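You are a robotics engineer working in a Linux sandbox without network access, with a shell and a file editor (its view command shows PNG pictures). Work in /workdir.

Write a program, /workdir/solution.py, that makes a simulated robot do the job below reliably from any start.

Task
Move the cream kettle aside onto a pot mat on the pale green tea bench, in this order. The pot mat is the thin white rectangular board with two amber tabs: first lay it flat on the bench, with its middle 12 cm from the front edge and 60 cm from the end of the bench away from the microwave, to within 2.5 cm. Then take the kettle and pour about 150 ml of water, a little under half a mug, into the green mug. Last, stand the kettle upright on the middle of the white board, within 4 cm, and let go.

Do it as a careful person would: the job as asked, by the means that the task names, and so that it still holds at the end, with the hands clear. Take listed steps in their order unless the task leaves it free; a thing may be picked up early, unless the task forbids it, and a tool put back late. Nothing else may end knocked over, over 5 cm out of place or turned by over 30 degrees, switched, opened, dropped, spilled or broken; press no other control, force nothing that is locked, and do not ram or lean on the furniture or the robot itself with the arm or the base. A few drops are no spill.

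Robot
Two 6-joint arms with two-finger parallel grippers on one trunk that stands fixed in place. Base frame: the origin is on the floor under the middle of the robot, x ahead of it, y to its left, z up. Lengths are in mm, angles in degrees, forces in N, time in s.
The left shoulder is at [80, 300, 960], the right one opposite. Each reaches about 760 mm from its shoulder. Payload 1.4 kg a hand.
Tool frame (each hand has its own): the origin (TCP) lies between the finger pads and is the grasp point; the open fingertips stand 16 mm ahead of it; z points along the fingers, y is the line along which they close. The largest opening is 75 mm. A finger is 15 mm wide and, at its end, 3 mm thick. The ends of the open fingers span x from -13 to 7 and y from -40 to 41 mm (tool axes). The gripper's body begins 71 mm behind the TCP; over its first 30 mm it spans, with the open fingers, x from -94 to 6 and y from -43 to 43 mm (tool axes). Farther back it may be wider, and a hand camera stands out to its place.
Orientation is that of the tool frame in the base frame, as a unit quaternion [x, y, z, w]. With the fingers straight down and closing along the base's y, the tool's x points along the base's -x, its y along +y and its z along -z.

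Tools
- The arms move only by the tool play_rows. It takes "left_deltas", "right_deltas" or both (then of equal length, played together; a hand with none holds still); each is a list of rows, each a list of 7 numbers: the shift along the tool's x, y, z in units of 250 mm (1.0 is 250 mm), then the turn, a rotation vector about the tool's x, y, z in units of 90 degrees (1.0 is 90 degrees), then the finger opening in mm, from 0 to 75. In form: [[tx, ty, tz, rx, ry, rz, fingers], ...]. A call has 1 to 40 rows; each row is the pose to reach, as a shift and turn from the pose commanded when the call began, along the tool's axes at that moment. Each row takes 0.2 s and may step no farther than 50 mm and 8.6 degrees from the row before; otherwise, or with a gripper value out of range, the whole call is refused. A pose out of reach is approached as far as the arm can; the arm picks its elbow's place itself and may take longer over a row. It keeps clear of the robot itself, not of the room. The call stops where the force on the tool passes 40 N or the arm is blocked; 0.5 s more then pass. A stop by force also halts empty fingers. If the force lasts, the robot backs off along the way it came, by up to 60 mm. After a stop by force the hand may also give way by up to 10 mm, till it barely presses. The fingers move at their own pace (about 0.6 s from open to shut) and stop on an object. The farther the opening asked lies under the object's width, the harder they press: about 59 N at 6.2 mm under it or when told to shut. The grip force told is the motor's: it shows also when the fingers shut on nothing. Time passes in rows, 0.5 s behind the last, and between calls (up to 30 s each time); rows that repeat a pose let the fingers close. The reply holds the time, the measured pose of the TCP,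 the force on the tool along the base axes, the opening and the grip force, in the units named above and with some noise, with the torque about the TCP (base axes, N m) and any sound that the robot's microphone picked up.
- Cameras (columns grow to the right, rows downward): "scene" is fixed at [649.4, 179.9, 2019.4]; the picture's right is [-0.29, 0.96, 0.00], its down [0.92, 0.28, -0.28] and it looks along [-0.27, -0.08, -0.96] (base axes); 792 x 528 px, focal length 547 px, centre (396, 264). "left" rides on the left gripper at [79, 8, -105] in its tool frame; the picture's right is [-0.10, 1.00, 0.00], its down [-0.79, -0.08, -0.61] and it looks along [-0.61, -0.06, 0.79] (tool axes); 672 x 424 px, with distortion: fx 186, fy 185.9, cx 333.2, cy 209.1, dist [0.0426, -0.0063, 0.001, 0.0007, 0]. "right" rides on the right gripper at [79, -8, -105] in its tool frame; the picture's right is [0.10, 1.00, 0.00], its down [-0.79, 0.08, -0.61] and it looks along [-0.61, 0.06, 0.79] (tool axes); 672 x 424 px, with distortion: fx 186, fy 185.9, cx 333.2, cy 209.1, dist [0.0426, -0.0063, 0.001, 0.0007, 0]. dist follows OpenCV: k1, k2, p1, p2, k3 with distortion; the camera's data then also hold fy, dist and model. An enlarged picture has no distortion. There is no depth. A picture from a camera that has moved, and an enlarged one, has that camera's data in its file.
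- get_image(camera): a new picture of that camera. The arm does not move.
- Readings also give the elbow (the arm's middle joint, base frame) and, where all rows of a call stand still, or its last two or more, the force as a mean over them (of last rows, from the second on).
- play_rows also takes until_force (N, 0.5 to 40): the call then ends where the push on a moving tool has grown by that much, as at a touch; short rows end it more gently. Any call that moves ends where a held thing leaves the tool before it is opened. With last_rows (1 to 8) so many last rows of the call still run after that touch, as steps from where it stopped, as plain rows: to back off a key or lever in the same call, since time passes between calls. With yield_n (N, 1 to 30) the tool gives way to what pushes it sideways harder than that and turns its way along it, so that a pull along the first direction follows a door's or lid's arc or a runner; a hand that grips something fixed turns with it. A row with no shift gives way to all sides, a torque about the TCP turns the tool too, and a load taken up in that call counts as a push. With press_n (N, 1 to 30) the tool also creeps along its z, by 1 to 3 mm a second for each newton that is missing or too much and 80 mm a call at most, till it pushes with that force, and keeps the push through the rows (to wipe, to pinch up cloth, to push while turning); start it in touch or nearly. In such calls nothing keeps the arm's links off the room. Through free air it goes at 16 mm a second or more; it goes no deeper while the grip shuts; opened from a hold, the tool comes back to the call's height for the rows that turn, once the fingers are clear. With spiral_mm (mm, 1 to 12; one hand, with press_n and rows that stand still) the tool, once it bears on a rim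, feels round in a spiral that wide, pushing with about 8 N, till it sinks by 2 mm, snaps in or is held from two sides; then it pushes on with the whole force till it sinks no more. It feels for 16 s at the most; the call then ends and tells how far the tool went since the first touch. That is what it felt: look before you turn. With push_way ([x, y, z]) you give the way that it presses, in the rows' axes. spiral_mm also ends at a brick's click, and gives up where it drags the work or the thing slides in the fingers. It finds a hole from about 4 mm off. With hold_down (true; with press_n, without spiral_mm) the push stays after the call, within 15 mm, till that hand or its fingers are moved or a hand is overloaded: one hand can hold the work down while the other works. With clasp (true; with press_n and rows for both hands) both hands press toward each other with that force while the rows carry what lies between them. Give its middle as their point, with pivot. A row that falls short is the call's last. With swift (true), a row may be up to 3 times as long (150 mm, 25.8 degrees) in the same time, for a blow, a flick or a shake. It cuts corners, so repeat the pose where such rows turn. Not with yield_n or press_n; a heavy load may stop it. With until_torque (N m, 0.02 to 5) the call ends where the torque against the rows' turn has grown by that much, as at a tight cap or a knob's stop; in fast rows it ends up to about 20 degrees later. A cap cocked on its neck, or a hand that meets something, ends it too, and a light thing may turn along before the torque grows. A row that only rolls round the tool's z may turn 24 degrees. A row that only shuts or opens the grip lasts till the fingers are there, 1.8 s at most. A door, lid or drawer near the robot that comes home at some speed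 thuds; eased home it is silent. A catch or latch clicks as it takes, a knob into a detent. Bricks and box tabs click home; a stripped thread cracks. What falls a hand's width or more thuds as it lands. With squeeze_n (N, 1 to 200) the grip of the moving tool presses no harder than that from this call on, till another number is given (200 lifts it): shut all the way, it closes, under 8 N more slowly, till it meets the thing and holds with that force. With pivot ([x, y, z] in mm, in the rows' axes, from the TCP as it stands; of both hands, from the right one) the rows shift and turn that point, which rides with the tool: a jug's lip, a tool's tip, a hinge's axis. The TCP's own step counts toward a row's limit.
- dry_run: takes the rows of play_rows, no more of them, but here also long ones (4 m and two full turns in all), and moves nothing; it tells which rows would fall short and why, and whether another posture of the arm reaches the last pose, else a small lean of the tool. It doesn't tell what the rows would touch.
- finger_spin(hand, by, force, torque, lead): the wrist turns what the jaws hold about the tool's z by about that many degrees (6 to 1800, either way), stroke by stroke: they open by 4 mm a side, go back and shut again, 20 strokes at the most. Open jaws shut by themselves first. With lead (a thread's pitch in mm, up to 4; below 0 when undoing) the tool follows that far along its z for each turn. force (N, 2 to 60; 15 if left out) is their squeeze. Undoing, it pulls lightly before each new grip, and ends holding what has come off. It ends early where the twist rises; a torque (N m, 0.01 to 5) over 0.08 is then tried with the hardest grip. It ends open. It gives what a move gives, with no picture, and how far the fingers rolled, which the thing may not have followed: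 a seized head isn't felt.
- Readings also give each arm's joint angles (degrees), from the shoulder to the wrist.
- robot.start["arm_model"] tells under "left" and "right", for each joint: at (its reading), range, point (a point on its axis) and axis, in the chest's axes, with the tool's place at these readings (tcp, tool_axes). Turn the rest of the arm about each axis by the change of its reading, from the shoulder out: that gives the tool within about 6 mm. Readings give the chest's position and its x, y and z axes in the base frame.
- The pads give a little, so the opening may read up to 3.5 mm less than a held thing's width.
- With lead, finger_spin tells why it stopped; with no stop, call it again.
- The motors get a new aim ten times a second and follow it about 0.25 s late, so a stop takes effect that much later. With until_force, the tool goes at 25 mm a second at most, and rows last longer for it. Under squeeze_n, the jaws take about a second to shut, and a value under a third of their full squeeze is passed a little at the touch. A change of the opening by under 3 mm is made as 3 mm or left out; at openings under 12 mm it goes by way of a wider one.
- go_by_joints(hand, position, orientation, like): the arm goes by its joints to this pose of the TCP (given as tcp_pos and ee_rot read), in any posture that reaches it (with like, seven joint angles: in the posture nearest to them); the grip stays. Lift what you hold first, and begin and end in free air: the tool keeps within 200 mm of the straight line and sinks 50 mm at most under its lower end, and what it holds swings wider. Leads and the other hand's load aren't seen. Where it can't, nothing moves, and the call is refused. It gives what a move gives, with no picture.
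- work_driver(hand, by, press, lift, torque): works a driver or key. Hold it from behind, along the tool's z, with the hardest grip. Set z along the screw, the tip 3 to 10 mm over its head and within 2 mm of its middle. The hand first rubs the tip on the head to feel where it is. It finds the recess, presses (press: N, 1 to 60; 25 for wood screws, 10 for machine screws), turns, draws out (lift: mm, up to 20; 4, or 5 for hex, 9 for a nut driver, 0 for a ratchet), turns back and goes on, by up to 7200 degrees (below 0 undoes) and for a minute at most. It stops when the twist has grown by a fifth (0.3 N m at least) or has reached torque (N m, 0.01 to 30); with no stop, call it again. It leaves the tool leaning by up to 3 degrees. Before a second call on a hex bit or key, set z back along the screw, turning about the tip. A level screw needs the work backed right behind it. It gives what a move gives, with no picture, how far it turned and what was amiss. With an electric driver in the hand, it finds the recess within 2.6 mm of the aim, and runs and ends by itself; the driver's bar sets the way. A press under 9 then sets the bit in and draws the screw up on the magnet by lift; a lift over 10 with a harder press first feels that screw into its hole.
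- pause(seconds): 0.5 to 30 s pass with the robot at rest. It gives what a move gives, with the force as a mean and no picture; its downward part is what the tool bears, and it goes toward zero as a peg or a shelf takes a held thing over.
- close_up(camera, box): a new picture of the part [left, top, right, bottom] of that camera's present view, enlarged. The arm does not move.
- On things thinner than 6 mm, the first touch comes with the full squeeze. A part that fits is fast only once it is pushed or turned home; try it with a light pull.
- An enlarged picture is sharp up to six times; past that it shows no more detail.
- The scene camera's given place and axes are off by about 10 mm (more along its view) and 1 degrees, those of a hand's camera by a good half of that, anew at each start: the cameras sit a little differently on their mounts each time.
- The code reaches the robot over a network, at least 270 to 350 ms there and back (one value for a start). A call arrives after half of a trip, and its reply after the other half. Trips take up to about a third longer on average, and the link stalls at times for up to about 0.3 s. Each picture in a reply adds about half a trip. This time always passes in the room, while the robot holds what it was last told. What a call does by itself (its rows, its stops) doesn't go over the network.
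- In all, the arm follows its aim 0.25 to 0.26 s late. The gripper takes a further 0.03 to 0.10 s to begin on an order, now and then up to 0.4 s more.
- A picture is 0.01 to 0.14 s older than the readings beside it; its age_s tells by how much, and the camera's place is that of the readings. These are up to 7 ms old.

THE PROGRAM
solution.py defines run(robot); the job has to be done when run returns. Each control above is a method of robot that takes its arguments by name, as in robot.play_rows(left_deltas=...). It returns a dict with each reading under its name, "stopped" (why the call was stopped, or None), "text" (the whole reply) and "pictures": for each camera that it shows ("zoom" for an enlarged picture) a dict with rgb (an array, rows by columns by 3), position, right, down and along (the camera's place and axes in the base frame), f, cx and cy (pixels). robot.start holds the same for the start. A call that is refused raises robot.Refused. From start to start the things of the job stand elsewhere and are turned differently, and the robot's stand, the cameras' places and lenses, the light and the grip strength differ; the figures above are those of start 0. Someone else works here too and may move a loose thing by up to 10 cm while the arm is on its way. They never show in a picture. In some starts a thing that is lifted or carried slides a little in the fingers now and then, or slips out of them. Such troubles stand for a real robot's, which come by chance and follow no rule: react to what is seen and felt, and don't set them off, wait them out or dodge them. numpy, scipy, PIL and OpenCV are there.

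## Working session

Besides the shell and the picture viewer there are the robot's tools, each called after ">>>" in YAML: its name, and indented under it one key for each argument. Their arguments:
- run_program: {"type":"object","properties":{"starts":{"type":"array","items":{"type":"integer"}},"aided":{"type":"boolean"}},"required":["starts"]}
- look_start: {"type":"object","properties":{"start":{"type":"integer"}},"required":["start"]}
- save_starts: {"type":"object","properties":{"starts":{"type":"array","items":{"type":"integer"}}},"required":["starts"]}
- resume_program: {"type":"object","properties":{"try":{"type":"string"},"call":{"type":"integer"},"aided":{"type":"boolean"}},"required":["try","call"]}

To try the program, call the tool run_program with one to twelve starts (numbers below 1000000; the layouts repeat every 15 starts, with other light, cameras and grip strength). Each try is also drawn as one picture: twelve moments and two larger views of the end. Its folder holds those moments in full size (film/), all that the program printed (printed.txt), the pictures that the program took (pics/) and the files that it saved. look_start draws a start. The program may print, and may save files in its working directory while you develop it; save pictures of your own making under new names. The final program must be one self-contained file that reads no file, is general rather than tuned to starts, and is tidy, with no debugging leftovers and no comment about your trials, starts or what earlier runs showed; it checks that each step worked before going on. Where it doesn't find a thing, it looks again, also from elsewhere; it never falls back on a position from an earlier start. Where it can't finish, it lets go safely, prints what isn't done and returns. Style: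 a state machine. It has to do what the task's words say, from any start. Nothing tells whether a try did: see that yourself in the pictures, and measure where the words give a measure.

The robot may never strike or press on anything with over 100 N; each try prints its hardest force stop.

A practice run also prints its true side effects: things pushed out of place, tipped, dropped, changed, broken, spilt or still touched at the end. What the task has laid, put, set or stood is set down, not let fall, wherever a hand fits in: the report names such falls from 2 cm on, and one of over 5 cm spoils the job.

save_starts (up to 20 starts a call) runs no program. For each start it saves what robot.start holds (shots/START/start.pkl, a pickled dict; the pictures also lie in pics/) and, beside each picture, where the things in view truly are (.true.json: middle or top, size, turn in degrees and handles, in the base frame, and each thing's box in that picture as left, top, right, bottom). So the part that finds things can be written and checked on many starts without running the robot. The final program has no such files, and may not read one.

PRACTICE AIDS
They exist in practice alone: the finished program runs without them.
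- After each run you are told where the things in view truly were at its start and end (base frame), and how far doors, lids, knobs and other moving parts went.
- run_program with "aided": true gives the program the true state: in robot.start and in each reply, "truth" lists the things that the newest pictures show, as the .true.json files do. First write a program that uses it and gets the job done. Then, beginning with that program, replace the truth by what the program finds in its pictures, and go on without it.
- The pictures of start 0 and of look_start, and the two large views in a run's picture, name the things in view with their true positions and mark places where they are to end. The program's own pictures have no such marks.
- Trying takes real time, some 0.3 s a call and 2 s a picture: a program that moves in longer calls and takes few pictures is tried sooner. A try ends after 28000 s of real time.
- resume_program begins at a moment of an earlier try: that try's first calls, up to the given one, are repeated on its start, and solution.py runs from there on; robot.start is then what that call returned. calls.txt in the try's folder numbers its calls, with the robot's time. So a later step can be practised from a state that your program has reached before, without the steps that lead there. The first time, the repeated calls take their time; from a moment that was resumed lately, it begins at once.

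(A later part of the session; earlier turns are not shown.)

View /workdir/tmp/v.png

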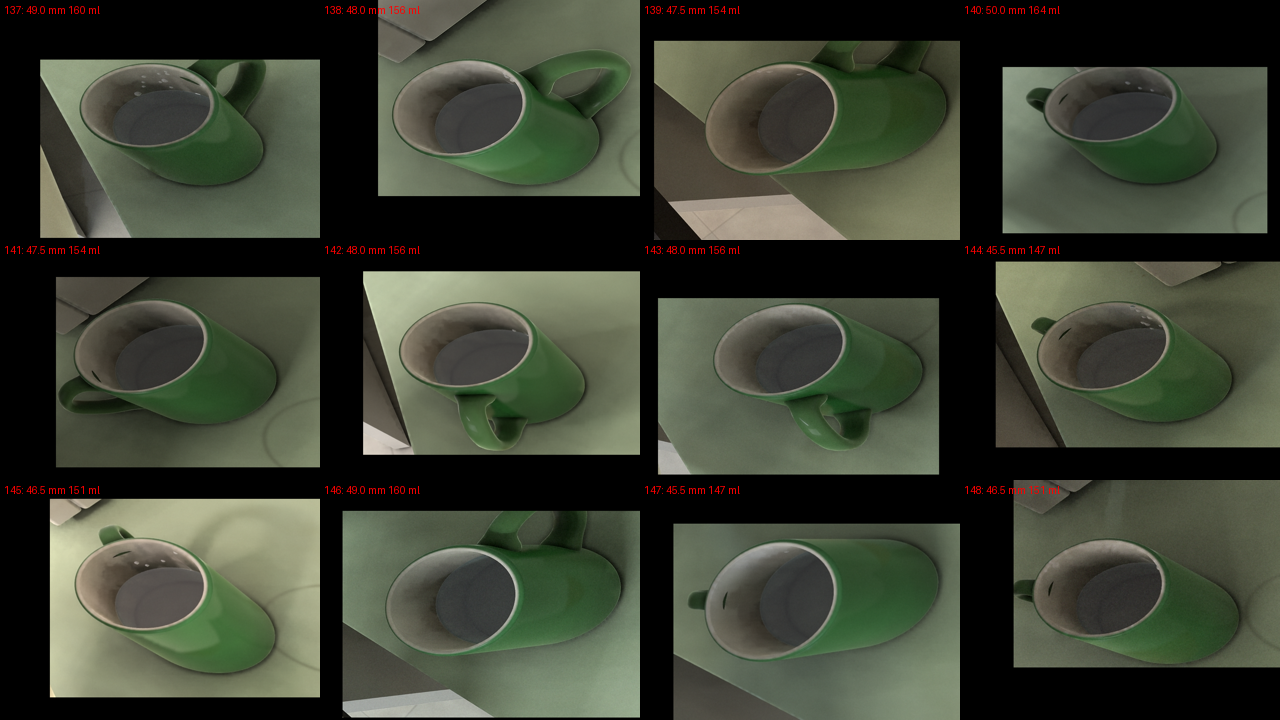

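View /workdir/runs/080_start137/film.png

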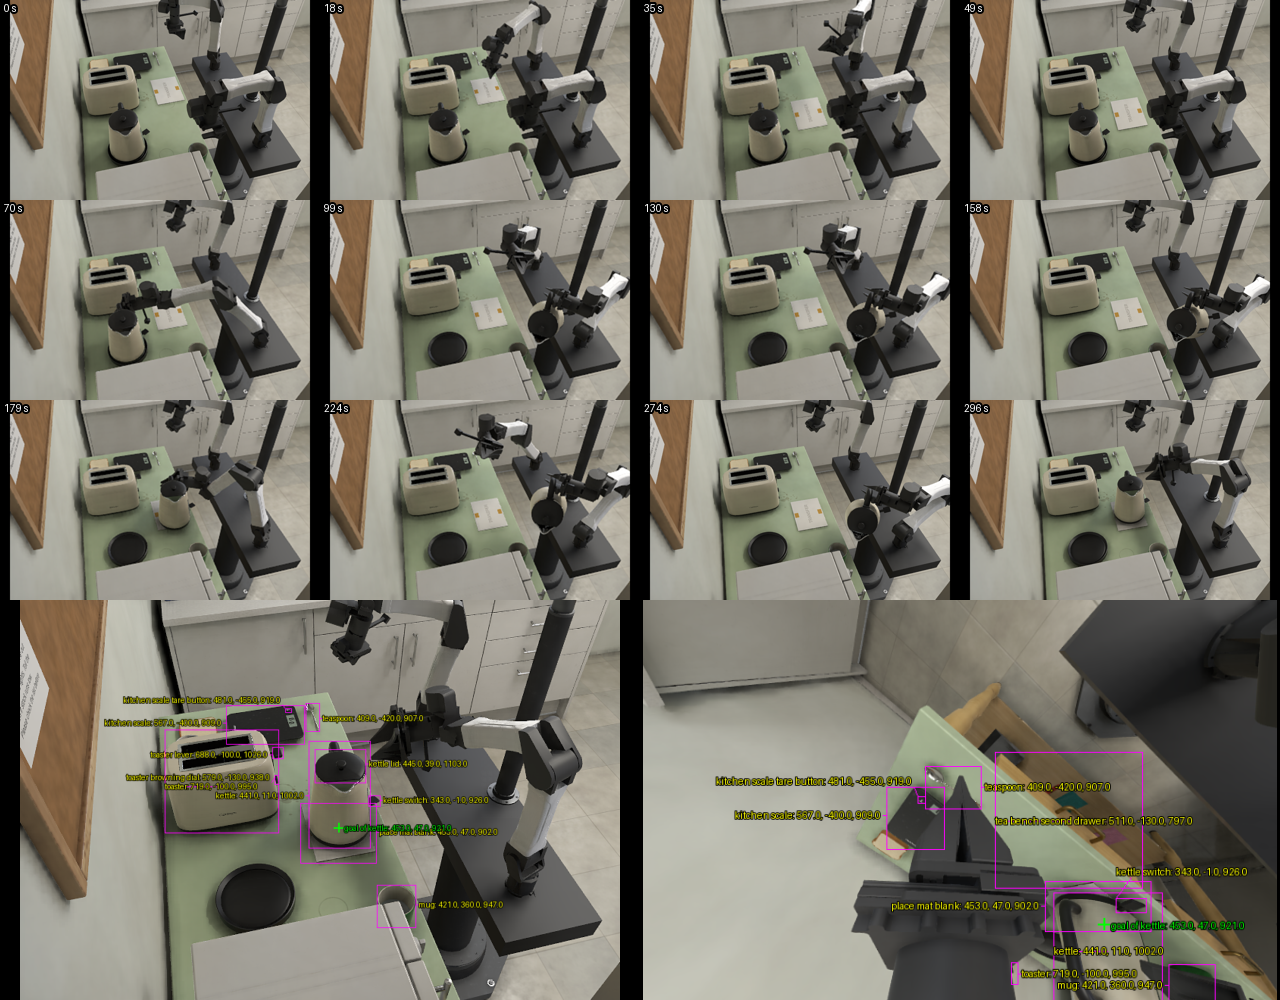

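```bash
cd /workdir && grep -n -i "truth\|open(\|pickle\|debug\|trial\|import " solution.py; grep -n "print(" solution.py; sed -n '/def carry_far/,/def weight/p' solution.py; ls runs/080_start137/pics/*_left.png | xargs -n1 basename | tr '\n' ' '; python3 - <<'EOF'
import numpy as np
R={137:(200,453,47,445,39),138:(100,446,-48,441,-35),139:(100,452,-44,448,-43),140:(150,453,-1,450,10),141:(100,448,-47,445,-43),142:(200,441,60,436,70),143:(150,453,-8,451,-9),144:(100,440,-46,444,-45),145:(200,454,46,452,49),146:(100,449,-47,447,-40),147:(100,444,-45,442,-45),148:(100,449,-49,446,-44)}
print('\nmat',max(np.hypot(x-450,y-b+150) for b,x,y,_,_ in R.values()),'kettle',max(np.hypot(u-x,v+3-y) for b,x,y,u,v in R.values()))
EOF
```

```text
8:from collections import Counter
9:from contextlib import suppress
10:from copy import copy
11:from dataclasses import dataclass, replace
13:import cv2
14:import numpy as np
15:from scipy import ndimage
16:from scipy.optimize import differential_evolution
17:from scipy.spatial.distance import cdist
18:from scipy.spatial.transform import Rotation
844:                print(f"Step '{name}' failed: {trouble}.")
846:        print("Not done: " + "; ".join(self.to_do) + "." if self.to_do else "All done.")
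    def carry_far(self, way, end, rows):
        """Go on from the way in an arch to the end. The joints turn evenly, which keeps the elbow from swinging out.

        The fingers are tipped up meanwhile, so that a kettle which slides comes to hang on them and not off their ends.
        """
        arm, load = self.left, self.load
        first, last = (arm.solve(load.tool_for(pose), arm.q) for pose in (way[-1], end))
        bulge = ARCH * min(1, apart(way[-1], end)[0] / 200)
        way = way + [moved(load.kettle_at(arm.chain(first + share * (last - first))[0]), np.sin(np.pi * share) * bulge)
                     for share in np.arange(1, rows + 1) / rows]
        counts = np.arange(1, len(way) + 1)
        angles = FINGERS_UP * np.clip(np.minimum(counts - 5, counts[-1] - counts) / 8, 0, 1)
        across = [np.cross(load.tool_for(pose)[1][:, 2], Z) for pose in way]
        way = [(place, turn(axis / norm(axis), angle) @ axes) for (place, axes), axis, angle in zip(way, across, angles)]
        self.carry(way, np.clip(self.weight(), arm.weight - 0.1 * counts, arm.weight + 2 * counts), lean=45)
        arm.make_sure()

    def lift(self):
        """Take up the weight, lift the kettle straight off, and carry it on without a halt where the arm sags most."""
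        self.turn_right_arm(AWAY)
        self.choose_bearing()
        place, axes = start = self.load.pose()
        off, over, clear = (upright(place + vec(-back, 0, up), yaw(axes) - angle)
                            for back, up, angle in ((0, 40, 4), (0, 68, 10), (10, 95, 16)))
        way = [start] * 3 + fill_in([start, off], 5.1, 5) + fill_in([off, over, clear], 15, 5)
        if self.load.askew() and LAY not in self.to_do:
            self.carry_far(way, self.over_mat(170), 24)
            return self.hover
        self.carry_far(way, self.at_mug(ARRIVING), 24)
        return self.line_up if POUR in self.to_do and LAY not in self.to_do else self.bring_back

    def weight(self):
000_left.png 021_left.png 025_left.png 027_left.png 030_left.png 033_left.png 082_left.png 095_left.png 097_left.png 099_left.png 106_left.png 
mat 13.45362404707371 kettle 16.76305461424021
```

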